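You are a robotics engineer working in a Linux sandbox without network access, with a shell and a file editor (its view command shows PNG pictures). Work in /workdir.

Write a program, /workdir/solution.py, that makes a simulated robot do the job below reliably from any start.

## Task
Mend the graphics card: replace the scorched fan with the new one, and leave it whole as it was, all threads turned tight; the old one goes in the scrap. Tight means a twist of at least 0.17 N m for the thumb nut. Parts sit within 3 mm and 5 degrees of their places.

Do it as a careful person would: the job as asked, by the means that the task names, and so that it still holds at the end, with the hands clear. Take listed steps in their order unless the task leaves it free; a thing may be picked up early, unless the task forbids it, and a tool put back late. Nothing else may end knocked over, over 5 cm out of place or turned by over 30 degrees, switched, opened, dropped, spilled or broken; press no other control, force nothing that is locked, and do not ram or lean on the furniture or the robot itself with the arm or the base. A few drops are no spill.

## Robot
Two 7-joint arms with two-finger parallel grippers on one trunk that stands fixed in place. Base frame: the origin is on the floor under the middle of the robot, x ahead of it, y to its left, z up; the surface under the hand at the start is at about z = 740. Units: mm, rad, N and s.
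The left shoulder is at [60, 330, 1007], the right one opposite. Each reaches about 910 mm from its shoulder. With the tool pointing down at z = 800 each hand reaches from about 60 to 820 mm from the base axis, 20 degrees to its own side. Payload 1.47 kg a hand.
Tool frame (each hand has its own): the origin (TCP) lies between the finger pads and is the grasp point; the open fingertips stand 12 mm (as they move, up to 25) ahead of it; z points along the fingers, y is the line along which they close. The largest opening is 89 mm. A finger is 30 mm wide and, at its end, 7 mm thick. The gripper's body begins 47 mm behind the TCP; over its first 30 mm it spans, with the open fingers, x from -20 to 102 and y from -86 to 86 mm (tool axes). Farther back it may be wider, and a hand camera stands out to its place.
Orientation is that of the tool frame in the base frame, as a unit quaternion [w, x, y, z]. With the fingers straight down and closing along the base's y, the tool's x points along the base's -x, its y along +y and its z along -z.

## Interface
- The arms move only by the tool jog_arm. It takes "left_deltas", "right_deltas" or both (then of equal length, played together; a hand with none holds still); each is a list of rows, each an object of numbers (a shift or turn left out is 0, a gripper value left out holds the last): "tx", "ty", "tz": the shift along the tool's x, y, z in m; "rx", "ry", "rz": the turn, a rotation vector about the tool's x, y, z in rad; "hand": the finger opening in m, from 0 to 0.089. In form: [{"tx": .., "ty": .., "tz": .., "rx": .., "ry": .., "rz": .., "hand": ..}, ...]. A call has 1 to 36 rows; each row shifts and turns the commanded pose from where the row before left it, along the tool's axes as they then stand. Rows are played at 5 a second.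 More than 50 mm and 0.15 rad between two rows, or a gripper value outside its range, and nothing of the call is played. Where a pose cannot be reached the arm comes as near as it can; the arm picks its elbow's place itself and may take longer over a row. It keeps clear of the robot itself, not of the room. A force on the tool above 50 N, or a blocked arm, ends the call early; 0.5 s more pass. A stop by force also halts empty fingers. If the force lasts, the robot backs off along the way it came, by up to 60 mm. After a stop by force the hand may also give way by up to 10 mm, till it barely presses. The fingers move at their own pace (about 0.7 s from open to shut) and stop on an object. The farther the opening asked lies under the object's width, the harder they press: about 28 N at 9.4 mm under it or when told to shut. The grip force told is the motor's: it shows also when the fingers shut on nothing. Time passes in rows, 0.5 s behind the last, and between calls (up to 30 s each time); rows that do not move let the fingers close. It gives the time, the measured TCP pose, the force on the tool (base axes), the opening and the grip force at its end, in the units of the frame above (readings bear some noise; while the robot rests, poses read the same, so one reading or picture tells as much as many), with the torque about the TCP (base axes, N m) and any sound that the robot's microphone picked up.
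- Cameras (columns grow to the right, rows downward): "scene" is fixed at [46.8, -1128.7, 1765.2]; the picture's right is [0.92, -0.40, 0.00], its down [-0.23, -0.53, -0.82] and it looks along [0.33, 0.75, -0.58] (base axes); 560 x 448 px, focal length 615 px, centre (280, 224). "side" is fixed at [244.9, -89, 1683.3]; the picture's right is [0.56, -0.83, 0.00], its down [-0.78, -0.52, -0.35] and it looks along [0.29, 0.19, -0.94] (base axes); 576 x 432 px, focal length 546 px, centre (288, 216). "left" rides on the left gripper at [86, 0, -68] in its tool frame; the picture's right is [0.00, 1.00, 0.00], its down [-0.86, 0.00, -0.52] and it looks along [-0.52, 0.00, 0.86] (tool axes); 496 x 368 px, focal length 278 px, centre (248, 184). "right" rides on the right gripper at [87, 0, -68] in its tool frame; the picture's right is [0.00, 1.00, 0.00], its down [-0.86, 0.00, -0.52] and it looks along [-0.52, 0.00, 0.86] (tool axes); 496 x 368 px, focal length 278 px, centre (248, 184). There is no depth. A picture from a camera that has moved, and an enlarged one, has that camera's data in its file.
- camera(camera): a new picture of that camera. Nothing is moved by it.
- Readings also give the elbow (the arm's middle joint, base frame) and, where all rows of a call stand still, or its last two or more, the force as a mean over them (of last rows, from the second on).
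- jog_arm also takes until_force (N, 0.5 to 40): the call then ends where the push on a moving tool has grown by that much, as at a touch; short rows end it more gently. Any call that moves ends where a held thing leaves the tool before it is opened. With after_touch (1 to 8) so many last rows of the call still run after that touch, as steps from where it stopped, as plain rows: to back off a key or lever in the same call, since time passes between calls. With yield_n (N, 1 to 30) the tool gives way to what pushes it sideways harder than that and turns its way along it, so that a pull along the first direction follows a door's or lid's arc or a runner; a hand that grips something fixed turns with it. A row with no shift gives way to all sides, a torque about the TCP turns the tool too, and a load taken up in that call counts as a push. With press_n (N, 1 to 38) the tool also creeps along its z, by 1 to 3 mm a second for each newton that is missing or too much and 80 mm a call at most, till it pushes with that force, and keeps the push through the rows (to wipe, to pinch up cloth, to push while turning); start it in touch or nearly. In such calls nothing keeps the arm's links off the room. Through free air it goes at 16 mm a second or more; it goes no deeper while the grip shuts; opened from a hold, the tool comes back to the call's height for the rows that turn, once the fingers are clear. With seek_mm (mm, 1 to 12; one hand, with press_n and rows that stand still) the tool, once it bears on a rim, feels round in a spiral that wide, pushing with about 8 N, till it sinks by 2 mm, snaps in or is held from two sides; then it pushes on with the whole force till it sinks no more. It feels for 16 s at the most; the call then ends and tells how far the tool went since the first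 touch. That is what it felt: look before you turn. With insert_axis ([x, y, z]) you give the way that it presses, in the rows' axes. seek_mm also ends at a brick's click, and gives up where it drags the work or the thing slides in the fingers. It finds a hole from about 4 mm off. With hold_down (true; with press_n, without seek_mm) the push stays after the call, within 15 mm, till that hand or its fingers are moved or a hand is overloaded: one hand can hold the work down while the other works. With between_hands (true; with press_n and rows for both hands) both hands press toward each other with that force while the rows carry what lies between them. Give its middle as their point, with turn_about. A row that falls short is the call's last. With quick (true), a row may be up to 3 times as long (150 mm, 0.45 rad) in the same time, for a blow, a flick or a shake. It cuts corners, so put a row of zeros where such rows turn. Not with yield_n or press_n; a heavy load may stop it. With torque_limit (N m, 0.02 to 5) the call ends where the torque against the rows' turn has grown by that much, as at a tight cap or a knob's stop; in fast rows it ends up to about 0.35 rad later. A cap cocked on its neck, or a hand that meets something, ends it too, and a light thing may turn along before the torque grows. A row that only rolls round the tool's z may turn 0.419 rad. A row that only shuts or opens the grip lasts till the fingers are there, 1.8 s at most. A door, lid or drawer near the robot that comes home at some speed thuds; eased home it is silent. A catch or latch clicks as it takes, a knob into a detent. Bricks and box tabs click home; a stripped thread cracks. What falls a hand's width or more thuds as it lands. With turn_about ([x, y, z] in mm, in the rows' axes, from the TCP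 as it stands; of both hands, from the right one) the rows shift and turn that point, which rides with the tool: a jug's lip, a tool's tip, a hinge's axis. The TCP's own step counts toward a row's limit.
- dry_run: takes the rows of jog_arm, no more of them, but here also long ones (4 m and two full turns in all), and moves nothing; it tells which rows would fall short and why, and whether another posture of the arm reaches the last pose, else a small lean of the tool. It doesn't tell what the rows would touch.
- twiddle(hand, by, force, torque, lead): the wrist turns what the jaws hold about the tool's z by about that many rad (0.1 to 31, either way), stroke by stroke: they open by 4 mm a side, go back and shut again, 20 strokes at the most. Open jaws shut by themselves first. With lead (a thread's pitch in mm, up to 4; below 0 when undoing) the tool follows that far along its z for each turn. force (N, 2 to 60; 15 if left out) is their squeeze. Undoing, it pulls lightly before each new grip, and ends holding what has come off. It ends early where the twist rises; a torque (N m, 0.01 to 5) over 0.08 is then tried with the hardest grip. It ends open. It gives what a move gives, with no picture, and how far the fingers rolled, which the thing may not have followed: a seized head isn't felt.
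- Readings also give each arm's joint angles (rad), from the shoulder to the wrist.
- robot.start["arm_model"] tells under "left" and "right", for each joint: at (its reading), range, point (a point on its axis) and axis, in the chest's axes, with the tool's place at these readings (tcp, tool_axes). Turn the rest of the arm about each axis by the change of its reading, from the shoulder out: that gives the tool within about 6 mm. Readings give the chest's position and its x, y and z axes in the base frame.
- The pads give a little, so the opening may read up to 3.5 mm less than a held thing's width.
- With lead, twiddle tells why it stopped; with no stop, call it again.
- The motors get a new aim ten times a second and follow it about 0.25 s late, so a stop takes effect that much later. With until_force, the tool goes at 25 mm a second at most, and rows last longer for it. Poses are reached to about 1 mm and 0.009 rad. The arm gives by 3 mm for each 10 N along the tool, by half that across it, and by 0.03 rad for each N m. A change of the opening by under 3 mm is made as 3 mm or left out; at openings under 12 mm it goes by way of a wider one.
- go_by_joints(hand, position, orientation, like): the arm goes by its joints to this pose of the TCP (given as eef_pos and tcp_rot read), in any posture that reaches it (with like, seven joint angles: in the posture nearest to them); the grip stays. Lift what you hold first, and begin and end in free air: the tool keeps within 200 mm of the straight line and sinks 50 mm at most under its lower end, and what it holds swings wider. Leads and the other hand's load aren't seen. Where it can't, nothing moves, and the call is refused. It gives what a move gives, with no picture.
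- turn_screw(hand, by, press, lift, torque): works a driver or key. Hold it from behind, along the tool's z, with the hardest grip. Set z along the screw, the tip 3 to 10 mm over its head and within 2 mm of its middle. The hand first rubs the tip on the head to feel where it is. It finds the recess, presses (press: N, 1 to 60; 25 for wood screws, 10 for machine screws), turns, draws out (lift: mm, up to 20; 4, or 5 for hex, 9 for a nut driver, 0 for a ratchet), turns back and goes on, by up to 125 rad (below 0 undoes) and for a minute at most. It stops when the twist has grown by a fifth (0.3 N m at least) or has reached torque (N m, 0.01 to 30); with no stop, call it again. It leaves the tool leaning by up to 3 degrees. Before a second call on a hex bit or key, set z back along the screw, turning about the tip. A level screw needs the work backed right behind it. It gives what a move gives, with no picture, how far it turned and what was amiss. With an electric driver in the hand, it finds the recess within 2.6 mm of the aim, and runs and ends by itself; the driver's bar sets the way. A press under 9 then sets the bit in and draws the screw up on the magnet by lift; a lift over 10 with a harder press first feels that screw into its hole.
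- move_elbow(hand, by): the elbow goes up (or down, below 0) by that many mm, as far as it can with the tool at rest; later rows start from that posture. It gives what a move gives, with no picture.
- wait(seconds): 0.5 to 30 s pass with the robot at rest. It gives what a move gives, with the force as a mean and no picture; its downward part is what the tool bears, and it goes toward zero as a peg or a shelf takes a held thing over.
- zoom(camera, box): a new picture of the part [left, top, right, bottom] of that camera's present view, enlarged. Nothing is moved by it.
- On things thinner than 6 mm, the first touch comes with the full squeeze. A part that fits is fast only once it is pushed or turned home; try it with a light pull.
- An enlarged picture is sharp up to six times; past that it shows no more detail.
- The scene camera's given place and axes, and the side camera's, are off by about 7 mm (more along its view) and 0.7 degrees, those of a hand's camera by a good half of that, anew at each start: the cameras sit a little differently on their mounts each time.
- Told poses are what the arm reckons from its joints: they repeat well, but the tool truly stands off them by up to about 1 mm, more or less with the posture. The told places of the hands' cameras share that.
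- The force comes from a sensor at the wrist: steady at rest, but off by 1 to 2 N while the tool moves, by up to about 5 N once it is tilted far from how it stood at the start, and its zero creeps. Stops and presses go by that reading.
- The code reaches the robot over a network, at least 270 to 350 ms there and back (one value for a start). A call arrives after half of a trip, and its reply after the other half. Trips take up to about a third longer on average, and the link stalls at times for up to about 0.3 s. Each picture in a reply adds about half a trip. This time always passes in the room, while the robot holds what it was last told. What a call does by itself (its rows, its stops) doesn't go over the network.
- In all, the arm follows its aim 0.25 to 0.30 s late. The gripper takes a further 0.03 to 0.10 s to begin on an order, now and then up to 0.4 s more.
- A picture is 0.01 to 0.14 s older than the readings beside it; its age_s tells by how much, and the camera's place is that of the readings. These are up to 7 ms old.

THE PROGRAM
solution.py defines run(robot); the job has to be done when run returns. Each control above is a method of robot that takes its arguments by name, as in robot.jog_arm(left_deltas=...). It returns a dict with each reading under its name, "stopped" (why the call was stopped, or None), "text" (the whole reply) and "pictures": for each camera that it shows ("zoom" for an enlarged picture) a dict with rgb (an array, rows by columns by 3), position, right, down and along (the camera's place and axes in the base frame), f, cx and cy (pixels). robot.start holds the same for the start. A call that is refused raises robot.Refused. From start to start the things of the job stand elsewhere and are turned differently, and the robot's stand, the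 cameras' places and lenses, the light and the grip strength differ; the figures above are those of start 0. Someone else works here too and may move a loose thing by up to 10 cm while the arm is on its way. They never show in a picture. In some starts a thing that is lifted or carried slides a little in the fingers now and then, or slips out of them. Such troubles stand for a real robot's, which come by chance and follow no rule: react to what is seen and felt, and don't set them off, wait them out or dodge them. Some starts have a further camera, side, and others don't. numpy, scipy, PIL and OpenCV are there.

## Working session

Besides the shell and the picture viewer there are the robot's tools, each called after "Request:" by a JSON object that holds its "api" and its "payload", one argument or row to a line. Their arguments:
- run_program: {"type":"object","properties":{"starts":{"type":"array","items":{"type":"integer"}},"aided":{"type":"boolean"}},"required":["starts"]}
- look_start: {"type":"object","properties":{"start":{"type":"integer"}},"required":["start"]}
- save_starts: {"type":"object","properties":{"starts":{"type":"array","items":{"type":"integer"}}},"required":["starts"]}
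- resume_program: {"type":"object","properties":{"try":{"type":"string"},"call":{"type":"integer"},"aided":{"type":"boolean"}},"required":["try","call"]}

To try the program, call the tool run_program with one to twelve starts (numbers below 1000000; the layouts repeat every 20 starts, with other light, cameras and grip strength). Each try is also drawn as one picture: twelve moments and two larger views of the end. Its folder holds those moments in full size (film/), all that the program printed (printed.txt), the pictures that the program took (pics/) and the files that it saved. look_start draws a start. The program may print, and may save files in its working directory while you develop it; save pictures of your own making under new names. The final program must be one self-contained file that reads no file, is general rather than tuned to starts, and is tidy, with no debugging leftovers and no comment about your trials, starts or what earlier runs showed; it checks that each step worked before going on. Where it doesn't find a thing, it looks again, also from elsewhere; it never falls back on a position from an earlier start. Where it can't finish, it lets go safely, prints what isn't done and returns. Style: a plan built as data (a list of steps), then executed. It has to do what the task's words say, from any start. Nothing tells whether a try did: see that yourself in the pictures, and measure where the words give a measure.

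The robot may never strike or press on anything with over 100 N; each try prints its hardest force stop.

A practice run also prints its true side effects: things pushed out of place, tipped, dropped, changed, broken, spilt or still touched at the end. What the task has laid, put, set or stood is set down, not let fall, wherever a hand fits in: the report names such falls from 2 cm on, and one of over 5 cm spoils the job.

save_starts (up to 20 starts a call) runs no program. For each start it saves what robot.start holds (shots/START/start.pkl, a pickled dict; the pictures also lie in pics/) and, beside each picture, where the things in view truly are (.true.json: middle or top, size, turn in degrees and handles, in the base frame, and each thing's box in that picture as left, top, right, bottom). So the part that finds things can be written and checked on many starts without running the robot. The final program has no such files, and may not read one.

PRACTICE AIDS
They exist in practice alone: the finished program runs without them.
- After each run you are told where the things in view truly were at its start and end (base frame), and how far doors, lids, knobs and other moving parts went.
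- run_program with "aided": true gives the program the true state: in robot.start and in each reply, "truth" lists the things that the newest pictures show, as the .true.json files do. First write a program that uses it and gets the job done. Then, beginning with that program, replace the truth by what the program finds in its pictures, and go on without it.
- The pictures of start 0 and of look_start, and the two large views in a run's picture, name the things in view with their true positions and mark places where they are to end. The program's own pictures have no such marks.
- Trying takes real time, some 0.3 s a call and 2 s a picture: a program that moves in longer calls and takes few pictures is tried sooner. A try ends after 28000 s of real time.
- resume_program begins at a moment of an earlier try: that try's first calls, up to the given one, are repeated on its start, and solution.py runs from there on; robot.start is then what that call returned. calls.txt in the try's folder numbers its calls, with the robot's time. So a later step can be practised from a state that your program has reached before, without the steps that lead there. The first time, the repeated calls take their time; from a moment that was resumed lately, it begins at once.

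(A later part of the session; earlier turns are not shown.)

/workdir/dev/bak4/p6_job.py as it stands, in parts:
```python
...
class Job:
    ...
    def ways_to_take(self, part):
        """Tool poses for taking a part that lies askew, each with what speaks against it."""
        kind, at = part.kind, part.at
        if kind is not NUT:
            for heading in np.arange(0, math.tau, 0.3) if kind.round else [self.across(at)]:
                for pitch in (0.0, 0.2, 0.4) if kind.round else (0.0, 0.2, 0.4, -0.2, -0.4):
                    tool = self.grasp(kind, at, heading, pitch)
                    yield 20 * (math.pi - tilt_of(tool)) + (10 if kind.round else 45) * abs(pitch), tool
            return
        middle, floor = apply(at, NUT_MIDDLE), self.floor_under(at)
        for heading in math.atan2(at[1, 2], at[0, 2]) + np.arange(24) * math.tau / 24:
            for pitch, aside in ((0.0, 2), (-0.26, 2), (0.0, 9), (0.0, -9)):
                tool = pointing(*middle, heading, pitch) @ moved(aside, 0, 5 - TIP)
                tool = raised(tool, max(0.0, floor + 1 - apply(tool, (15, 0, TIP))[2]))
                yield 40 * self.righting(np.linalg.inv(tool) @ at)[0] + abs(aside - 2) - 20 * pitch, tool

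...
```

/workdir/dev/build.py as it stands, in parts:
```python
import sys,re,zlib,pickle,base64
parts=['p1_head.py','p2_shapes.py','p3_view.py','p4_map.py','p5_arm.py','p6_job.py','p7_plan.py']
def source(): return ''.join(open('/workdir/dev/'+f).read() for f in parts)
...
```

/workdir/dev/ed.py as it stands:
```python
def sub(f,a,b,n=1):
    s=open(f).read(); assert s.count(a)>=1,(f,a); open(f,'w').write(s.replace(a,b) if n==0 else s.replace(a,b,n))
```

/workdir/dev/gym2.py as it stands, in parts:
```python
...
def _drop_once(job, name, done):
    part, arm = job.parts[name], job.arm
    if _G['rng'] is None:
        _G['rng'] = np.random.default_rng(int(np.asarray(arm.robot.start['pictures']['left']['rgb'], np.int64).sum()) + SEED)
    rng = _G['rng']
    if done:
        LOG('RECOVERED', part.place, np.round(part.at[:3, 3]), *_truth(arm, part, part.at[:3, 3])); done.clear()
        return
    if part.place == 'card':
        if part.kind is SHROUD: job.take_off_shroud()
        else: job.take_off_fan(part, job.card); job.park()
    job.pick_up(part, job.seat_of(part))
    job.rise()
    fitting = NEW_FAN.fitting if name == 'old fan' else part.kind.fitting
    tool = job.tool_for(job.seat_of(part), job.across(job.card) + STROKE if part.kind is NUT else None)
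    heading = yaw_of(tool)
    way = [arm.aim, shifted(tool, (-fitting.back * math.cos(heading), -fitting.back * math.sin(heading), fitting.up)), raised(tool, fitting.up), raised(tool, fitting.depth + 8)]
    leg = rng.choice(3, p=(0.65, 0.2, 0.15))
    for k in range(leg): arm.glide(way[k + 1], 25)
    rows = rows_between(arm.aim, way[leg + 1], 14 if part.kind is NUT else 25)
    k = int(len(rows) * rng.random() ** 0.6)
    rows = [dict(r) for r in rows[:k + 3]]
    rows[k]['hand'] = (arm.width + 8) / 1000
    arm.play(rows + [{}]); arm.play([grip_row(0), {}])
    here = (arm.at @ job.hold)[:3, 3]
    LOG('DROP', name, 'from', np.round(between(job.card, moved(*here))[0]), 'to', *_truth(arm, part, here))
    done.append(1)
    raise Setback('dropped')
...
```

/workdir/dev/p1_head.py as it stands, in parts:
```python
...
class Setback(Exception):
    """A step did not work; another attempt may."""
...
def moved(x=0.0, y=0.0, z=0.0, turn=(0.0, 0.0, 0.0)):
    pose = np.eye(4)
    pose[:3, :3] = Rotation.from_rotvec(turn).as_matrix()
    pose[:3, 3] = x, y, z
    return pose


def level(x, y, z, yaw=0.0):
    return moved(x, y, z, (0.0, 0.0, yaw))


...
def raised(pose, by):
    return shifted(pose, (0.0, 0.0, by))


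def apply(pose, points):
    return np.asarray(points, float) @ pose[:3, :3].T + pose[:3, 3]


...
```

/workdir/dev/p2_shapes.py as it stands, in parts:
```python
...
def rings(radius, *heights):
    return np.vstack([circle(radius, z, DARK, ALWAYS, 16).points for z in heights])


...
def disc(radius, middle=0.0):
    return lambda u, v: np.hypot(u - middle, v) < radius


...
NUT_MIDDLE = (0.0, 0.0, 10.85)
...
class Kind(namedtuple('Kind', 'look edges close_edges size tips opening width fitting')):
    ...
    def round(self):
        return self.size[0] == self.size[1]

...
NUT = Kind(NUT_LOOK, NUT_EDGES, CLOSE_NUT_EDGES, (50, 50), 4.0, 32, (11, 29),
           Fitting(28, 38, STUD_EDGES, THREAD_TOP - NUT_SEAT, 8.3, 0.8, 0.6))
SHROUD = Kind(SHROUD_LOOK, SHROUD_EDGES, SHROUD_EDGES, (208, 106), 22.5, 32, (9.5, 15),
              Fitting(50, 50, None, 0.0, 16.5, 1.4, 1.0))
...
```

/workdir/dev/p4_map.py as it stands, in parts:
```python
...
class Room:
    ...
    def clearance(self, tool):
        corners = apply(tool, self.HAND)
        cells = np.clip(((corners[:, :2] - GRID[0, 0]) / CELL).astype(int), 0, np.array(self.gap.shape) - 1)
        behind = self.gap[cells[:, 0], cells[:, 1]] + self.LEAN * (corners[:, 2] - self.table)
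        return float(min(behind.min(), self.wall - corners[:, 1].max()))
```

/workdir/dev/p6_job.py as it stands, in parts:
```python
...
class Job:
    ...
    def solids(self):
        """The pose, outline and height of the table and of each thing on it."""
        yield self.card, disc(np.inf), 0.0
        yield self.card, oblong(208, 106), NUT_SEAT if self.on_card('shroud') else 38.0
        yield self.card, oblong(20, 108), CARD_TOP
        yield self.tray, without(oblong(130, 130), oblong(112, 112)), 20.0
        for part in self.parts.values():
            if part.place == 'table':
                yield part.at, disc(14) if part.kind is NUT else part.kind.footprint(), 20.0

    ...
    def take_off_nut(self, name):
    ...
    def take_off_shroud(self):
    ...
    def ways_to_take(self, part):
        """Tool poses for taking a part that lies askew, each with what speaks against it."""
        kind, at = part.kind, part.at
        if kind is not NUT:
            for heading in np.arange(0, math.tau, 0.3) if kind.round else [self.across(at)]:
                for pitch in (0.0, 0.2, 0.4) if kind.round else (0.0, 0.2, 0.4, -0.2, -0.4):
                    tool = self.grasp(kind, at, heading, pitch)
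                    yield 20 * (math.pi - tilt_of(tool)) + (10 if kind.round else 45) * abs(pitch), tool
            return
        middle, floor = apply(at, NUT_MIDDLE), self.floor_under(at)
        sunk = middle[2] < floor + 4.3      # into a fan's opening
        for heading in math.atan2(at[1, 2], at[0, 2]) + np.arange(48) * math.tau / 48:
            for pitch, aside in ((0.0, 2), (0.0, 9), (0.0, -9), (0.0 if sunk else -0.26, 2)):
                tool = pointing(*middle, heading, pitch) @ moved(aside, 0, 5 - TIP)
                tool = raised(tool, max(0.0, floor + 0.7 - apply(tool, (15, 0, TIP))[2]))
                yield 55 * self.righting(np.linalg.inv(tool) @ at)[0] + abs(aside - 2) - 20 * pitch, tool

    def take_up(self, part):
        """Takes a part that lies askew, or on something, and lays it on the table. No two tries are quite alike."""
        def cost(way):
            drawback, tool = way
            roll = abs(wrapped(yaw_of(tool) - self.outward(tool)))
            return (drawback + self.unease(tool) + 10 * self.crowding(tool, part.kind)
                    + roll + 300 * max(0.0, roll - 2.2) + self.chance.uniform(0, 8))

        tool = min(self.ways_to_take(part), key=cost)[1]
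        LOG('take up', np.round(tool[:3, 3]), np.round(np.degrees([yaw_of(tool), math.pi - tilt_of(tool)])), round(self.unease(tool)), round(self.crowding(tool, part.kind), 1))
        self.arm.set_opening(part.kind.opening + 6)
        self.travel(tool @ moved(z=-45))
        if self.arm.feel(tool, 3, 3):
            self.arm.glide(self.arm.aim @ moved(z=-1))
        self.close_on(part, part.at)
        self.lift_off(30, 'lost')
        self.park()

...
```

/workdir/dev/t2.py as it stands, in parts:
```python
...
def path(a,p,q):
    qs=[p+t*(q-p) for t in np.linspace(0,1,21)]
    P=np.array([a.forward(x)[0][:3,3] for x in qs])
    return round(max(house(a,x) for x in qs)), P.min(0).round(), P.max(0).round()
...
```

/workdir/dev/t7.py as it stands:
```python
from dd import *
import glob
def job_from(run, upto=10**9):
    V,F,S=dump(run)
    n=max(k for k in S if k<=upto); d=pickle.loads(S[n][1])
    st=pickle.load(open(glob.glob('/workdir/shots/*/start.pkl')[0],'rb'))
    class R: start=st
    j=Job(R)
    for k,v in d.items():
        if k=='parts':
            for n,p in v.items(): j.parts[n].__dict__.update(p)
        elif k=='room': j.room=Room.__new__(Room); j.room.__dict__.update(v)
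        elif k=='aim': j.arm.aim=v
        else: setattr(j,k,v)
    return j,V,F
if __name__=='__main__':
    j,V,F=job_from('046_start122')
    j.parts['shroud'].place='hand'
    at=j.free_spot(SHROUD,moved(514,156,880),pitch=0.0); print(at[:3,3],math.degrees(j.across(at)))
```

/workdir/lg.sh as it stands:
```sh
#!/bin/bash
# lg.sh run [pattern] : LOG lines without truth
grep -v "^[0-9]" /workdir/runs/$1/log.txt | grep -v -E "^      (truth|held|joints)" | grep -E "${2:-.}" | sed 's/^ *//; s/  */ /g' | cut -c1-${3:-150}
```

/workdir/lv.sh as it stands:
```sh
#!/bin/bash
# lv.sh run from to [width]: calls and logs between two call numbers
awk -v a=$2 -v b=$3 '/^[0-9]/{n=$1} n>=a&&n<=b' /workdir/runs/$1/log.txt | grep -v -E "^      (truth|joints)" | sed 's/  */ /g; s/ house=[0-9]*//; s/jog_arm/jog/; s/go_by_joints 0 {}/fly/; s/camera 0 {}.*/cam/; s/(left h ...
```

```bash
cd /workdir/dev && cat > /tmp/e7.py <<'EOF'
from ed import sub
sub('p6_job.py','floor + 0.7 -','floor + 1 -')
sub('p6_job.py','yield self.card, disc(np.inf), 0.0','yield self.card, disc(np.inf), -1.0')
sub('p6_job.py','''        tool = min(self.ways_to_take(part), key=cost)[1]
''','''        ways = [(drawback, tool) for drawback, tool in self.ways_to_take(part)
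                if min(self.room.clearance(tool @ moved(z=-back)) for back in (0, 45)) > 0]
        if not ways:
            raise Setback(f'there is no room for the hand at the {part.name}')
        tool = min(ways, key=cost)[1]
''')
sub('gym2.py','''        if part.kind is SHROUD: job.take_off_shroud()
''','''        if part.kind is SHROUD: job.take_off_shroud()
        elif part.kind is NUT: job.take_off_nut(name)
''')
EOF
python3 - <<'EOF'
import sys; sys.path.insert(0,'/workdir/dev')
exec(open('/tmp/e7.py').read())
EOF
cat > /tmp/t4.py <<'EOF'
import sys; sys.path.insert(0,'/workdir/dev')
from t7 import *
j,V,F=job_from('052_start136',72)
p=j.parts['far nut']; p.place='lost'
class Stop(Exception): pass
def trav(goal): raise Stop
j.travel=trav; j.arm.set_opening=lambda o:None
import dd
out=[]
dd.LOG=lambda *a: out.append(a)
def lying(x,y,z,h,t):
    pose = level(x, y, 0, h) @ moved(turn=(0, t, 0)) @ moved(z=-NUT_MIDDLE[2])
    return raised(pose, z - apply(pose, np.vstack([rings(12,5.7,16),rings(6.7,0,5.7)]))[:, 2].min())
for x,y,h,t in [(611,316,0,math.pi),(536,239,0,math.pi),(620,528,1.67,math.pi/2),(620,570,1.67,math.pi/2),(600,350,1,0.82),(600,350,3,math.pi/2),(600,350,0,math.pi/2)]:
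    for k in range(3):
        p.at=lying(x,y,j.table,h,t)
        try: j.take_up(p)
        except Stop: print((x,y,h,round(t,1)),out[-1])
        except Setback as e: print(e)
EOF
python3 /tmp/t4.py
```

```text
(611, 316, 0, 3.1) ('take up', array([618., 318., 768.]), array([15., 15.]), 0, np.float64(0.0))
(611, 316, 0, 3.1) ('take up', array([617., 319., 768.]), array([22., 15.]), 0, np.float64(0.0))
(611, 316, 0, 3.1) ('take up', array([617., 319., 768.]), array([30., 15.]), 0, np.float64(0.0))
(536, 239, 0, 3.1) ('take up', array([527., 240., 765.]), array([-8.,  0.]), 0, np.float64(0.0))
(536, 239, 0, 3.1) ('take up', array([529., 244., 765.]), array([-38.,   0.]), 0, np.float64(0.0))
(536, 239, 0, 3.1) ('take up', array([527., 238., 765.]), array([7., 0.]), 0, np.float64(0.0))
(620, 528, 1.67, 1.6) ('take up', array([620., 519., 771.]), array([-92.,   0.]), 4, np.float64(0.0))
(620, 528, 1.67, 1.6) ('take up', array([620., 526., 771.]), array([-84.,   0.]), 11, np.float64(0.0))
(620, 528, 1.67, 1.6) ('take up', array([621., 519., 771.]), array([-84.,   0.]), 4, np.float64(0.0))
(620, 570, 1.67, 1.6) ('take up', array([620., 563., 770.]), array([-92.,  15.]), 3, np.float64(0.0))
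(620, 570, 1.67, 1.6) ('take up', array([620., 563., 770.]), array([-92.,  15.]), 3, np.float64(0.0))
(620, 570, 1.67, 1.6) ('take up', array([620., 563., 770.]), array([-92.,  15.]), 3, np.float64(0.0))
(600, 350, 1, 0.8) ('take up', array([601., 352., 771.]), array([57.,  0.]), 0, np.float64(0.0))
(600, 350, 1, 0.8) ('take up', array([601., 352., 771.]), array([65.,  0.]), 0, np.float64(0.0))
(600, 350, 1, 0.8) ('take up', array([601., 352., 771.]), array([57.,  0.]), 0, np.float64(0.0))
(600, 350, 3, 1.6) ('take up', array([595., 355., 770.]), array([134.,  15.]), 0, np.float64(0.0))
(600, 350, 3, 1.6) ('take up', array([595., 355., 770.]), array([134.,  15.]), 0, np.float64(0.0))
(600, 350, 3, 1.6) ('take up', array([595., 355., 770.]), array([134.,  15.]), 0, np.float64(0.0))
(600, 350, 0, 1.6) ('take up', array([607., 350., 770.]), array([-0., 15.]), 0, np.float64(0.0))
(600, 350, 0, 1.6) ('take up', array([607., 349., 770.]), array([-8., 15.]), 0, np.float64(0.0))
(600, 350, 0, 1.6) ('take up', array([607., 349., 770.]), array([-8., 15.]), 0, np.float64(0.0))
```

```bash
cd /workdir/dev && python3 build.py gym2 5 'far nut' 5
```

```text
built 1742 lines
```

Request:
{"api": "run_program", "payload": {
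  "starts": [136,138,140,141,144,145],
  "aided": true
}}

```text
start 136: the program ran to its end; ended at 942 s after 404 calls; force stops 0; side effects: none; picture: runs/053_start136/film.png
truly, at the start (base frame, mm): graphics card middle [433.0, 198.0, 769.0], turned -92.0 degrees; fan shroud middle [435.0, 197.0, 784.0], turned -92.0 degrees; fan middle [593.0, 220.0, 750.0], turned -111.0 degrees; fan middle [433.0, 150.0, 778.0], turned -92.0 degrees; thumb nut middle [393.0, 199.0, 794.0], turned -92.0 degrees; thumb nut middle [477.0, 196.0, 794.0], turned -92.0 degrees; scorched fan middle [437.0, 244.0, 778.0], turned -92.0 degrees; scrap top [622.0, 59.0, 744.0], turned 142.0 degrees; key switch middle [520.0, -115.0, 748.0], turned -90.0 degrees; key switch middle [570.0, -115.0, 748.0], turned -90.0 degrees; key switch middle [520.0, -165.0, 748.0], turned -90.0 degrees; key switch middle [570.0, -165.0, 748.0], turned -90.0 degrees; keypad circuit board middle [430.0, -215.0, 763.0], turned -90.0 degrees; key switch middle [620.0, -115.0, 748.0], turned -90.0 degrees; scrap tray middle [622.0, 59.0, 750.0], turned -38.0 degrees; key switch middle [620.0, -165.0, 748.0], turned -90.0 degrees
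truly, at the end (base frame, mm): graphics card middle [433.0, 189.0, 769.0], turned -86.0 degrees; fan shroud middle [435.0, 189.0, 784.0], turned -86.0 degrees; fan middle [593.0, 220.0, 750.0], turned -111.0 degrees; fan middle [439.0, 142.0, 778.0], turned -86.0 degrees; thumb nut middle [544.0, 149.0, 748.0], turned 9.0 degrees; thumb nut middle [533.0, 293.0, 751.0], turned 1.0 degrees; scorched fan middle [433.0, 235.0, 778.0], turned -87.0 degrees; scrap top [622.0, 59.0, 744.0], turned 142.0 degrees; switch plate middle [430.0, -385.0, 756.0], turned -90.0 degrees; plate rest middle [430.0, -385.0, 747.0], turned -90.0 degrees; keypad circuit board middle [430.0, -215.0, 763.0], turned -90.0 degrees; key switch middle [520.0, -115.0, 748.0], turned -90.0 degrees; key switch middle [570.0, -115.0, 748.0], turned -90.0 degrees; scrap tray middle [622.0, 59.0, 750.0], turned -38.0 degrees; key switch middle [520.0, -165.0, 748.0], turned -90.0 degrees; key switch middle [620.0, -115.0, 748.0], turned -90.0 degrees
While trying to drop: dropped.
While trying to drop: dropped.
While trying to drop: dropped.
While trying to drop: dropped.
While trying to drop: dropped.
Done: the new fan is in, both nuts are tight and the scorched fan is in the scrap.

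start 138: the program ran to its end; ended at 554 s after 197 calls; force stops 0; side effects: none; picture: runs/053_start138/film.png
truly, at the start (base frame, mm): graphics card middle [574.0, 117.0, 769.0], turned -103.0 degrees; fan shroud middle [576.0, 116.0, 784.0], turned -103.0 degrees; fan middle [687.0, 374.0, 750.0], turned 114.0 degrees; fan middle [566.0, 70.0, 778.0], turned -103.0 degrees; thumb nut middle [535.0, 125.0, 794.0], turned -103.0 degrees; thumb nut middle [617.0, 106.0, 794.0], turned -103.0 degrees; scorched fan middle [587.0, 162.0, 778.0], turned -103.0 degrees; scrap top [689.0, -123.0, 744.0], turned 90.0 degrees; key switch middle [570.0, -215.0, 748.0], turned -90.0 degrees; key switch middle [620.0, -215.0, 748.0], turned -90.0 degrees; key switch middle [570.0, -265.0, 748.0], turned -90.0 degrees; scrap tray middle [689.0, -123.0, 750.0], turned -90.0 degrees; keypad circuit board middle [480.0, -315.0, 763.0], turned -90.0 degrees; key switch middle [670.0, -215.0, 748.0], turned -90.0 degrees; key switch middle [620.0, -265.0, 748.0], turned -90.0 degrees; key switch middle [670.0, -265.0, 748.0], turned -90.0 degrees
truly, at the end (base frame, mm): graphics card middle [629.0, 100.0, 769.0], turned -104.0 degrees; fan shroud middle [629.0, 99.0, 784.0], turned -103.0 degrees; fan middle [687.0, 374.0, 750.0], turned 114.0 degrees; fan middle [619.0, 53.0, 778.0], turned -105.0 degrees; thumb nut middle [470.0, 149.0, 748.0], turned 6.0 degrees; thumb nut middle [742.0, 166.0, 751.0], turned 22.0 degrees; scorched fan middle [641.0, 144.0, 778.0], turned -105.0 degrees; scrap top [689.0, -123.0, 744.0], turned 90.0 degrees; keypad circuit board middle [480.0, -315.0, 763.0], turned -90.0 degrees; switch plate middle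 [480.0, -485.0, 756.0], turned -90.0 degrees; plate rest middle [480.0, -485.0, 747.0], turned -90.0 degrees; key switch middle [570.0, -265.0, 748.0], turned -90.0 degrees; key switch middle [570.0, -215.0, 748.0], turned -90.0 degrees; key switch middle [620.0, -265.0, 748.0], turned -90.0 degrees; macro pad case middle [622.0, -400.0, 750.0], turned -90.0 degrees; key switch middle [620.0, -215.0, 748.0], turned -90.0 degrees
While trying to drop: dropped.
While trying to drop: the far nut is not in the fingers.
While trying to drop: the far nut did not come to stand.
While trying to drop: the arm did not get there: None.
While trying to drop: the arm did not get there: None.
While trying to drop: the arm did not get there: None.
While trying to drop: the arm did not get there: None.
While trying to drop: the arm did not get there: None.
Not done: drop; drop; drop; drop; drop.

start 140: the program ran to its end; ended at 1172 s after 532 calls; force stops 0; side effects: none; picture: runs/053_start140/film.png
truly, at the start (base frame, mm): graphics card middle [506.0, 136.0, 769.0], turned -100.0 degrees; fan shroud middle [508.0, 135.0, 784.0], turned -100.0 degrees; fan middle [545.0, 372.0, 750.0], turned 153.0 degrees; fan middle [499.0, 89.0, 778.0], turned -100.0 degrees; thumb nut middle [466.0, 143.0, 794.0], turned -100.0 degrees; thumb nut middle [549.0, 128.0, 794.0], turned -100.0 degrees; scorched fan middle [516.0, 182.0, 778.0], turned -100.0 degrees; scrap top [550.0, -98.0, 744.0], turned 108.0 degrees; scrap tray middle [550.0, -98.0, 750.0], turned -72.0 degrees; key switch middle [470.0, -215.0, 748.0], turned -90.0 degrees; key switch middle [520.0, -215.0, 748.0], turned -90.0 degrees; key switch middle [570.0, -215.0, 748.0], turned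 -90.0 degrees; key switch middle [470.0, -265.0, 748.0], turned -90.0 degrees; key switch middle [520.0, -265.0, 748.0], turned -90.0 degrees; key switch middle [570.0, -265.0, 748.0], turned -90.0 degrees; gold knob middle [625.0, -240.0, 748.0], turned -90.0 degrees
truly, at the end (base frame, mm): graphics card middle [502.0, 138.0, 769.0], turned -99.0 degrees; fan shroud middle [505.0, 136.0, 784.0], turned -99.0 degrees; fan middle [545.0, 372.0, 750.0], turned 153.0 degrees; fan middle [496.0, 90.0, 778.0], turned -100.0 degrees; thumb nut middle [391.0, 126.0, 748.0], turned -5.0 degrees; thumb nut middle [658.0, 88.0, 748.0], turned -111.0 degrees; scorched fan middle [511.0, 183.0, 778.0], turned -98.0 degrees; scrap top [550.0, -98.0, 744.0], turned 108.0 degrees; keypad circuit board middle [380.0, -315.0, 763.0], turned -90.0 degrees; key switch middle [470.0, -265.0, 748.0], turned -90.0 degrees; switch plate middle [380.0, -485.0, 756.0], turned -90.0 degrees; scrap tray middle [550.0, -98.0, 750.0], turned -72.0 degrees; key switch middle [470.0, -215.0, 748.0], turned -90.0 degrees; key switch middle [520.0, -265.0, 748.0], turned -90.0 degrees; macro pad case middle [522.0, -400.0, 750.0], turned -90.0 degrees; plate rest middle [380.0, -485.0, 747.0], turned -90.0 degrees
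While trying to drop: dropped.
While trying to drop: dropped.
While trying to drop: dropped.
While trying to drop: the far nut is not in the fingers.
While trying to drop: dropped.
While trying to drop: dropped.
Done: the new fan is in, both nuts are tight and the scorched fan is in the scrap.

start 141: the program ran to its end; ended at 978 s after 419 calls; force stops 0; side effects: none; picture: runs/053_start141/film.png
truly, at the start (base frame, mm): graphics card middle [554.0, 207.0, 769.0], turned -91.0 degrees; fan shroud middle [556.0, 206.0, 784.0], turned -91.0 degrees; fan middle [566.0, 420.0, 750.0], turned -20.0 degrees; fan middle [554.0, 159.0, 778.0], turned -91.0 degrees; thumb nut middle [514.0, 207.0, 794.0], turned -91.0 degrees; thumb nut middle [598.0, 205.0, 794.0], turned -91.0 degrees; scorched fan middle [557.0, 253.0, 778.0], turned -91.0 degrees; scrap top [544.0, -13.0, 744.0], turned 77.0 degrees; scrap tray middle [544.0, -13.0, 750.0], turned -103.0 degrees; key switch middle [570.0, -115.0, 748.0], turned -90.0 degrees; key switch middle [570.0, -165.0, 748.0], turned -90.0 degrees; keypad circuit board middle [480.0, -215.0, 763.0], turned -90.0 degrees; board rest middle [480.0, -215.0, 747.0], turned -90.0 degrees; key switch middle [620.0, -115.0, 748.0], turned -90.0 degrees; key switch middle [620.0, -165.0, 748.0], turned -90.0 degrees; key switch middle [670.0, -115.0, 748.0], turned -90.0 degrees
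truly, at the end (base frame, mm): graphics card middle [551.0, 209.0, 769.0], turned -90.0 degrees; fan shroud middle [554.0, 208.0, 784.0], turned -90.0 degrees; fan middle [566.0, 420.0, 750.0], turned -20.0 degrees; fan middle [552.0, 161.0, 778.0], turned -91.0 degrees; thumb nut middle [446.0, 205.0, 748.0], turned 11.0 degrees; thumb nut middle [664.0, 100.0, 748.0], turned -148.0 degrees; scorched fan middle [553.0, 256.0, 778.0], turned -91.0 degrees; scrap top [544.0, -13.0, 744.0], turned 77.0 degrees; switch plate middle [480.0, -385.0, 756.0], turned -90.0 degrees; scrap tray middle [544.0, -13.0, 750.0], turned -103.0 degrees; plate rest middle [480.0, -385.0, 747.0], turned -90.0 degrees; keypad circuit board middle [480.0, -215.0, 763.0], turned -90.0 degrees; key switch middle [570.0, -115.0, 748.0], turned -90.0 degrees; board rest middle [480.0, -215.0, 747.0], turned -90.0 degrees; key switch middle [620.0, -115.0, 748.0], turned -90.0 degrees; key switch middle [570.0, -165.0, 748.0], turned -90.0 degrees
While trying to drop: dropped.
While trying to drop: dropped.
While trying to drop: dropped.
While trying to drop: dropped.
While trying to drop: dropped.
Done: the new fan is in, both nuts are tight and the scorched fan is in the scrap.

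start 144: the program ran to its end; ended at 1258 s after 545 calls; force stops 0; side effects: none; picture: runs/053_start144/film.png
truly, at the start (base frame, mm): graphics card middle [511.0, 136.0, 769.0], turned -60.0 degrees; fan shroud middle [513.0, 137.0, 784.0], turned -60.0 degrees; fan middle [555.0, 378.0, 750.0], turned 144.0 degrees; fan middle [537.0, 96.0, 778.0], turned -60.0 degrees; thumb nut middle [477.0, 116.0, 794.0], turned -60.0 degrees; thumb nut middle [550.0, 158.0, 794.0], turned -60.0 degrees; scorched fan middle [490.0, 178.0, 778.0], turned -60.0 degrees; scrap top [599.0, -95.0, 744.0], turned 100.0 degrees; scrap tray middle [599.0, -95.0, 750.0], turned -80.0 degrees; key switch middle [520.0, -215.0, 748.0], turned -90.0 degrees; key switch middle [570.0, -215.0, 748.0], turned -90.0 degrees; key switch middle [520.0, -265.0, 748.0], turned -90.0 degrees; key switch middle [620.0, -215.0, 748.0], turned -90.0 degrees; key switch middle [570.0, -265.0, 748.0], turned -90.0 degrees; key switch middle [620.0, -265.0, 748.0], turned -90.0 degrees; keypad circuit board middle [430.0, -315.0, 763.0], turned -90.0 degrees
truly, at the end (base frame, mm): graphics card middle [508.0, 135.0, 769.0], turned -59.0 degrees; fan shroud middle [511.0, 135.0, 784.0], turned -59.0 degrees; fan middle [555.0, 378.0, 750.0], turned 144.0 degrees; fan middle [534.0, 95.0, 778.0], turned -60.0 degrees; thumb nut middle [414.0, 85.0, 748.0], turned 129.0 degrees; thumb nut middle [681.0, 143.0, 748.0], turned -139.0 degrees; scorched fan middle [486.0, 176.0, 778.0], turned -60.0 degrees; scrap top [599.0, -95.0, 744.0], turned 100.0 degrees; keypad circuit board middle [430.0, -315.0, 763.0], turned -90.0 degrees; switch plate middle [430.0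, -485.0, 756.0], turned -90.0 degrees; key switch middle [520.0, -265.0, 748.0], turned -90.0 degrees; scrap tray middle [599.0, -95.0, 750.0], turned -80.0 degrees; plate rest middle [430.0, -485.0, 747.0], turned -90.0 degrees; key switch middle [520.0, -215.0, 748.0], turned -90.0 degrees; key switch middle [570.0, -265.0, 748.0], turned -90.0 degrees; macro pad case middle [572.0, -400.0, 750.0], turned -90.0 degrees
While trying to drop: dropped.
While trying to drop: the far nut is not in the fingers.
While trying to drop: dropped.
While trying to drop: dropped.
While trying to drop: dropped.
While trying to drop: dropped.
While trying to drop: the far nut is not in the fingers.
While trying to drop: the far nut is not in the fingers.
Done: the new fan is in, both nuts are tight and the scorched fan is in the scrap.

start 145: the program ran to its end; ended at 1072 s after 485 calls; force stops 0; side effects: none; picture: runs/053_start145/film.png
truly, at the start (base frame, mm): graphics card middle [577.0, 175.0, 769.0], turned -111.0 degrees; fan shroud middle [578.0, 173.0, 784.0], turned -111.0 degrees; fan middle [783.0, 117.0, 750.0], turned 103.0 degrees; fan middle [561.0, 130.0, 778.0], turned -111.0 degrees; thumb nut middle [539.0, 189.0, 794.0], turned -111.0 degrees; thumb nut middle [617.0, 158.0, 794.0], turned -111.0 degrees; scorched fan middle [595.0, 217.0, 778.0], turned -111.0 degrees; scrap top [606.0, -54.0, 744.0], turned 69.0 degrees; scrap tray middle [606.0, -54.0, 750.0], turned -111.0 degrees; key switch middle [620.0, -215.0, 748.0], turned -90.0 degrees; keypad circuit board middle [530.0, -315.0, 763.0], turned -90.0 degrees; key switch middle [620.0, -265.0, 748.0], turned -90.0 degrees; key switch middle [670.0, -215.0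, 748.0], turned -90.0 degrees; key switch middle [670.0, -265.0, 748.0], turned -90.0 degrees; key switch middle [720.0, -215.0, 748.0], turned -90.0 degrees; key switch middle [720.0, -265.0, 748.0], turned -90.0 degrees
truly, at the end (base frame, mm): graphics card middle [573.0, 179.0, 769.0], turned -111.0 degrees; fan shroud middle [574.0, 178.0, 784.0], turned -112.0 degrees; fan middle [783.0, 117.0, 750.0], turned 103.0 degrees; fan middle [558.0, 133.0, 778.0], turned -112.0 degrees; thumb nut middle [486.0, 246.0, 748.0], turned 16.0 degrees; thumb nut middle [648.0, 52.0, 748.0], turned 24.0 degrees; scorched fan middle [592.0, 221.0, 778.0], turned -112.0 degrees; scrap top [606.0, -54.0, 744.0], turned 69.0 degrees; keypad circuit board middle [530.0, -315.0, 763.0], turned -90.0 degrees; scrap tray middle [606.0, -54.0, 750.0], turned -111.0 degrees; switch plate middle [530.0, -485.0, 756.0], turned -90.0 degrees; plate rest middle [530.0, -485.0, 747.0], turned -90.0 degrees; key switch middle [620.0, -265.0, 748.0], turned -90.0 degrees; key switch middle [620.0, -215.0, 748.0], turned -90.0 degrees; key switch middle [670.0, -215.0, 748.0], turned -90.0 degrees; key switch middle [670.0, -265.0, 748.0], turned -90.0 degrees
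While trying to drop: dropped.
While trying to drop: dropped.
While trying to drop: dropped.
While trying to drop: dropped.
While trying to drop: dropped.
Done: the new fan is in, both nuts are tight and the scorched fan is in the scrap.
```

```bash
cd /workdir; ./lv.sh 053_start138 119 197 165 | grep -v -E "held| cam|  nut [0-9]" | sed 's/stopped in row/stop/; s/the commanded.*//' | head -75;  echo; ./lg.sh 053_start136 "DROP|RECOV|SETBACK|inspect far|take up|turn over|set down|hold|SAG|REFUSED|REPOS" 150 | tail -12
```

```text
 [120 417s] DROP far nut from [-0. 41. 62.] to [616.0, 109.0, 799.0] 7 [-1. 41. 59.]
 [120 417s] SETBACK dropped
121 419.1 jog 1 {} p=[616.5, 108.6, 830.6] h=13.1 w=22.3 f=[0.1, 0.2, 0.7] 
122 420.2 jog 1 {} p=[616.6, 107.7, 835.3] h=13.1 w=22.1 f=[0.2, 0.7, -0.2] 
123 422.0 jog 5 {} p=[679.4, 84.5, 835.4] h=-16.0 w=22.1 f=[-2.5, 1.3, 0.5] 
124 423.4 jog 11 {'uf': 4} p=[682.0, 81.8, 839.6] h=-16.0 w=0.0 f=[0.2, -0.1, 5.6] stop 3 force on the tool changed by as much as was asked; the c 
 [124 423s] SETBACK the far nut is not in the fingers
125 424.5 jog 1 {} p=[681.0, 83.1, 839.1] h=-16.0 w=0.0 f=[-0.2, 0.2, 5.6] 
126 426.8 jog 2 {} p=[681.0, 83.3, 838.6] h=-16.0 w=6.0 f=[-0.1, 0.3, 0.5] 
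127 428.3 jog 2 {} p=[681.0, 83.4, 839.4] h=-16.0 w=0.0 f=[0.0, 0.6, 1.9] 
128 430.7 fly p=[580.9, 137.9, 890.0] h=0.3 w=0.0 f=[-0.1, 0.8, -0.1] 
130 432.9 fly p=[656.0, 82.6, 889.6] h=-0.2 w=0.0 f=[0.1, 0.9, 0.1] 
132 434.9 fly p=[580.5, 27.9, 889.3] h=-0.2 w=0.0 f=[-0.2, 0.5, -0.2] 
 [133 435s] inspect guess far nut [672. 82. 788.] 0.98 9
 [133 435s] nut 261 [673. 80.7 785.8] [-68. 0.]
 [133 435s] nut 264 [672.9 83. 785.8] [-99. 47.]
 [133 435s] nut 212 [673.2 81.3 785.8] [103. 90.]
 [133 435s] nut 206 [674.8 83.3 785.8] [-12. 180.]
 [133 435s] nut 343 [672.4 81.4 790.8] [ 70. 157.]
 [133 435s] inspect far nut [672. 82. 788.] [672.4 81.4 800.2] 157.0 343 0.98
 [133 435s] take up [675. 88. 819.] [70. 15.] 0 0.0
134 440.0 jog 2 {} p=[581.0, 28.0, 889.6] h=-0.2 w=38.0 f=[0.2, 0.8, 0.2] 
135 442.1 fly p=[678.6, 98.4, 861.1] h=70.2 w=38.0 f=[-0.2, 0.4, 0.0] 
136 446.0 jog 15 {'uf': 3} p=[675.2, 87.9, 819.3] h=70.1 w=37.5 f=[1.0, 0.0, 0.7] 
137 447.5 jog 2 {} p=[674.7, 88.1, 819.2] h=70.2 w=24.4 f=[-1.1, 1.0, 1.5] 
 [137 448s] hold far nut [-8.64 0.08 11.56] 24.4
138 450.8 jog 12 {'uf': 6} p=[674.6, 87.9, 848.9] h=70.2 w=24.4 f=[-0.2, 0.4, -0.5] 
 [138 451s] turn over [87. 55.] [736. 84.] 0.9
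139 452.6 fly p=[727.4, 72.2, 841.6] h=53.0 w=24.4 f=[0.2, 0.4, 0.0] 
140 454.2 fly p=[726.7, 72.2, 840.7] h=52.8 w=24.4 f=[0.2, 0.6, 0.1] 
141 455.9 fly p=[727.4, 71.5, 841.4] h=53.4 w=24.4 f=[0.4, 0.4, -0.1] 
142 457.0 jog 1 {} p=[726.0, 71.7, 832.9] h=52.8 w=24.4 f=[0.2, 0.3, 0.6] 
143 460.2 jog 11 {'uf': 4} p=[726.7, 71.7, 783.3] h=52.8 w=24.4 f=[0.6, 0.3, 1.3] stop 11 force on the tool changed by as much as was asked; the 
144 461.7 jog 20 {'uf': 2.5} p=[726.9, 71.3, 783.0] h=52.8 w=24.4 f=[0.8, 0.7, 2.4] stop 3 force on the tool changed by as much as was asked; the c 
145 463.2 jog 25 {'uf': 2.5} p=[726.2, 71.1, 782.4] h=52.8 w=24.4 f=[0.5, 0.4, 1.4] stop 3 force on the tool changed by as much as was asked; the c 
 [145 463s] set down far nut [727. 72.] True 16.26
 [145 463s] SETBACK the far nut did not come to stand
146 464.2 jog 1 {} p=[726.3, 71.0, 783.2] h=52.9 w=24.4 f=[0.1, 0.3, 3.1] 
 [146 464s] turn over [87. 55.] [768. 156.] 0.9
147 466.3 jog 6 {} p=[726.8, 71.9, 832.5] h=52.8 w=24.4 f=[0.3, 0.3, 0.2] 
148 467.7 fly p=[733.9, 89.8, 834.9] h=53.2 w=24.4 f=[0.0, 0.5, 0.1] 
149 469.2 fly p=[742.2, 107.5, 837.5] h=52.9 w=24.4 f=[0.1, 0.2, 0.0] 
 [149 469s] REFUSED [759. 144. 843.] [53. 0.] [ 0.74 1.03 -0.54 1.04 -0.02 1.04 1.39]
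150 472.5 jog 4 {} p=[757.3, 144.2, 843.8] h=53.4 w=24.4 f=[-0.2, 0.3, 0.2] 
 [150 472s] SAG 19.9 [759. 144. 843.]
151 473.6 jog 1 {} p=[757.2, 144.5, 843.1] h=53.4 w=24.4 f=[-0.1, 0.3, 0.0] 
 [151 474s] SETBACK the arm did not get there: None
152 474.7 jog 1 {} p=[757.2, 144.5, 843.0] h=53.4 w=24.4 f=[-0.1, 0.3, -0.1] 
 [152 475s] turn over [87. 55.] [752. 164.] 1.0
 [152 475s] SAG 15.1 [744. 151. 841.]
153 476.0 jog 1 {} p=[755.0, 145.8, 861.6] h=53.4 w=24.4 f=[-0.1, 0.5, -0.1] 
154 478.5 fly p=[744.5, 150.9, 859.1] h=59.3 w=24.4 f=[-0.1, 0.6, -0.1] 
155 479.7 jog 1 {} p=[743.7, 151.0, 841.0] h=59.3 w=24.4 f=[-0.3, 0.5, -0.6] 
156 481.4 fly p=[744.3, 151.2, 841.8] h=59.6 w=24.4 f=[-0.1, 0.2, 0.8] 
157 483.1 fly p=[744.5, 151.4, 841.6] h=59.4 w=24.4 f=[0.4, 0.3, 0.3] 
158 484.2 jog 1 {} p=[744.3, 151.0, 832.8] h=59.5 w=24.4 f=[0.5, 0.4, 0.6] 
159 487.3 jog 11 {'uf': 4} p=[744.2, 150.5, 781.5] h=59.5 w=24.4 f=[0.4, 0.2, 0.3] 
160 489.5 jog 18 {'uf': 2.5} p=[744.6, 150.8, 775.0] h=59.3 w=24.4 f=[1.0, 0.4, 0.9] stop 7 force on the tool changed by as much as was asked; the c 
161 491.1 jog 18 {'uf': 2.5} p=[744.8, 150.8, 774.7] h=59.4 w=24.4 f=[0.7, 0.7, 1.1] stop 4 force on the tool changed by as much as was asked; the c 
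 [161 491s] set down far nut [744. 151.] True 8.56
162 492.6 jog 2 {} p=[744.7, 151.1, 775.5] h=59.4 w=31.5 f=[2.6, -0.2, 2.8] 
163 494.8 jog 7 {} p=[744.0, 151.1, 836.0] h=59.3 w=32.0 f=[0.3, 0.0, 0.2] 
164 496.3 jog 2 {} p=[744.0, 151.2, 836.1] h=59.6 w=0.0 f=[0.3, 0.1, 0.5] 
165 498.2 fly p=[694.8, 180.2, 862.8] h=26.7 w=0.0 f=[0.0, 0.8, -0.2] 
166 501.1 fly p=[646.8, 210.0, 889.5] h=0.2 w=0.0 f=[-0.1, 0.7, 0.2] 
168 503.1 fly p=[721.9, 154.7, 889.3] h=0.1 w=0.0 f=[0.0, 1.0, 0.1] 
170 505.1 fly p=[646.9, 99.5, 889.8] h=0.3 w=0.0 f=[0.0, 0.8, 0.0] 
 [171 505s] inspect guess far nut [752. 164. 740.] 0.88 11
 [171 505s] nut 209 [752.6 161.9 739.8] [-85. 0.]
 [171 505s] nut 228 [752.4 161.5 739.8] [-73. 47.]
 [171 505s] nut 297 [752.5 162.5 739.8] [-110. 90.]
 [171 505s] nut 201 [753.9 163.7 739.8] [-148. 180.]
 [171 505s] nut 259 [751.8 161.8 740.7] [-11. 134.]
 [171 505s] inspect far nut [752. 164. 740.] [752.5 162.5 751.8] 90.0 297 0.88
 [171 505s] take up [750. 156. 770.] [-110. 15.] 12 0.0

[343 830s] inspect far nut [432. 38. 740.] [430.6 36.6 751.5] 90.0 264 0.83
[343 830s] take up [426. 31. 770.] [-129. 15.] 0 0.0
[348 847s] hold far nut [-12.22 1.65 22.91] 22.4
[349 851s] turn over [21. 55.] [424. 28.] 0.6
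[356 868s] set down far nut [411. 19.] True 0.46
[365 881s] inspect far nut [420. 26. 740.] [420.3 25.9 750.4] 0.0 253 1.0
[373 892s] RECOVERED table [420. 26. 740.] [420.0, 25.0, 748.0] 0 [167. -28. 8.]
[379 904s] hold far nut [ 0.17 0.08 28.6 ] 23.9
[386 914s] DROP far nut from [ 1. 43. 64.] to [474.0, 199.0, 806.0] 85 [-0. 44. 66.]
[386 914s] SETBACK dropped
[393 927s] set down far nut [528. 292.] True 9.7
[404 939s] RECOVERED table [528. 292. 740.] [533.0, 293.0, 751.0] 90 [-92. 108. 12.]
```

```bash
cd /workdir/dev && ls -la && wc -l p*.py && cat build.py
```

```text
total 202520
drwxr-xr-x 6 agent agent      4096 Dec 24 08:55 .
drwxr-xr-x 7 agent agent      4096 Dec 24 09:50 ..
drwxr-xr-x 2 agent agent      4096 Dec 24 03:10 bak1
drwxr-xr-x 2 agent agent      4096 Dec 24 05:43 bak2
drwxr-xr-x 2 agent agent      4096 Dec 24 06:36 bak3
drwxr-xr-x 2 agent agent      4096 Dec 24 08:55 bak4
-rw-r--r-- 1 agent agent      1718 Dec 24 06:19 build.py
-rw-r--r-- 1 agent agent      1706 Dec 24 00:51 c1.py
-rw-r--r-- 1 agent agent       916 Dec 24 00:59 c2.py
-rw-r--r-- 1 agent agent      2029 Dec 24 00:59 c3.py
-rw-r--r-- 1 agent agent       897 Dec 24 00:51 data.py
-rw-r--r-- 1 agent agent      4433 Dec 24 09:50 dbg.py
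-rw-r--r-- 1 agent agent      1892 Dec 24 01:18 dd.py
-rw-r--r-- 1 agent agent      1448 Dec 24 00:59 dv.py
-rw-r--r-- 1 agent agent       709 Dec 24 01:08 e1.py
-rw-r--r-- 1 agent agent       134 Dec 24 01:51 ed.py
-rw-r--r-- 1 agent agent       161 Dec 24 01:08 exp.py
-rw-r--r-- 1 agent agent      1935 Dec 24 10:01 gym.py
-rw-r--r-- 1 agent agent      2660 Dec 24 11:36 gym2.py
-rw-r--r-- 1 agent agent 207090347 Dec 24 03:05 nuts.pkl
-rw-r--r-- 1 agent agent      1051 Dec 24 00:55 o1.py
-rw-r--r-- 1 agent agent       931 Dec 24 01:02 o2.py
-rw-r--r-- 1 agent agent       645 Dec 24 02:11 o3.py
-rw-r--r-- 1 agent agent     24712 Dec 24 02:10 old_p6.py.txt
-rw-r--r-- 1 agent agent      1952 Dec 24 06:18 p1_head.py
-rw-r--r-- 1 agent agent      6435 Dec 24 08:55 p2_shapes.py
-rw-r--r-- 1 agent agent      6951 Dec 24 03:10 p3_view.py
-rw-r--r-- 1 agent agent      8607 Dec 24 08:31 p4_map.py
-rw-r--r-- 1 agent agent      7247 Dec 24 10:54 p5_arm.py
-rw-r--r-- 1 agent agent     45386 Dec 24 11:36 p6_job.py
-rw-r--r-- 1 agent agent      2048 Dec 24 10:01 p7_plan.py
-rw-r--r-- 1 agent agent      1178 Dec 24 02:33 t1.py
-rw-r--r-- 1 agent agent      1044 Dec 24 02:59 t2.py
-rw-r--r-- 1 agent agent       375 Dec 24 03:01 t3.py
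-rw-r--r-- 1 agent agent      1344 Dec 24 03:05 t4.py
-rw-r--r-- 1 agent agent       995 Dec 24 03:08 t5.py
-rw-r--r-- 1 agent agent      1307 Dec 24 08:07 t6.py
-rw-r--r-- 1 agent agent       715 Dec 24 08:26 t7.py
-rw-r--r-- 1 agent agent       670 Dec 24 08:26 t8.py
-rw-r--r-- 1 agent agent      1718 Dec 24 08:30 t9.py
-rw-r--r-- 1 agent agent      1666 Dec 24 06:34 t_a.py
-rw-r--r-- 1 agent agent       564 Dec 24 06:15 t_fan.py
-rw-r--r-- 1 agent agent       955 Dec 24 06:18 t_look.py
-rw-r--r-- 1 agent agent       646 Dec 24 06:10 t_nut.py
-rw-r--r-- 1 agent agent      2864 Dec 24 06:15 t_nut2.py
-rw-r--r-- 1 agent agent       497 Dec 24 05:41 t_reach.py
-rw-r--r-- 1 agent agent       625 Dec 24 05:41 t_reach2.py
-rw-r--r-- 1 agent agent      2742 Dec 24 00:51 v0.py
   75 p1_head.py
  137 p2_shapes.py
  140 p3_view.py
  163 p4_map.py
  169 p5_arm.py
  883 p6_job.py
   50 p7_plan.py
 1617 total
import sys,re,zlib,pickle,base64
parts=['p1_head.py','p2_shapes.py','p3_view.py','p4_map.py','p5_arm.py','p6_job.py','p7_plan.py']
def source(): return ''.join(open('/workdir/dev/'+f).read() for f in parts)
if __name__=='__main__':
    s=source()
    if sys.argv[1:2]==['final']:
        s=''.join(l for l in s.splitlines(True) if not l.strip().startswith('LOG('))
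    else:
        s+=open('/workdir/dev/dbg.py').read()
        if sys.argv[1:2]==['gym']:
            s+=f"SEED = {sys.argv[2]}\nWEIGHT = {sys.argv[3] if len(sys.argv)>3 else '{}'}\n"+open('/workdir/dev/gym.py').read()
        elif sys.argv[1:2]==['gym2']:
            s+=f"SEED = {sys.argv[2]}\nPART = {sys.argv[3]!r}\nCOUNT = {sys.argv[4]}\n"+open('/workdir/dev/gym2.py').read()
        elif len(sys.argv)>2:   # resume: run folder, call number
            st=pickle.loads(zlib.decompress(open(f'/workdir/runs/{sys.argv[1]}/dump.bin','rb').read()))['states']
            n=int(sys.argv[2]); i,blob=st[n]
            s+=f'''
import zlib, base64
_D = pickle.loads(zlib.decompress(base64.b64decode({base64.b64encode(zlib.compress(blob))!r})))
_STATE['n'] = {n}
del PLAN[:{i}]
{"del PLAN[%s:]"%sys.argv[3] if len(sys.argv)>3 else ""}
def _jres(self, robot):
    _jlog(self, robot)
    for k, v in _D.items():
        if k == 'parts':
            for n, p in v.items(): self.parts[n].__dict__.update(p)
        elif k == 'room':
            self.room = v and Room.__new__(Room)
            if v: self.room.__dict__.update(v)
        elif k == 'aim': self.arm.aim = v
        else: setattr(self, k, v)
Job.__init__ = _jres
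'''
    open('/workdir/solution.py','w').write(s)
    compile(s,'solution.py','exec')
    print('built',len(s.splitlines()),'lines')
```

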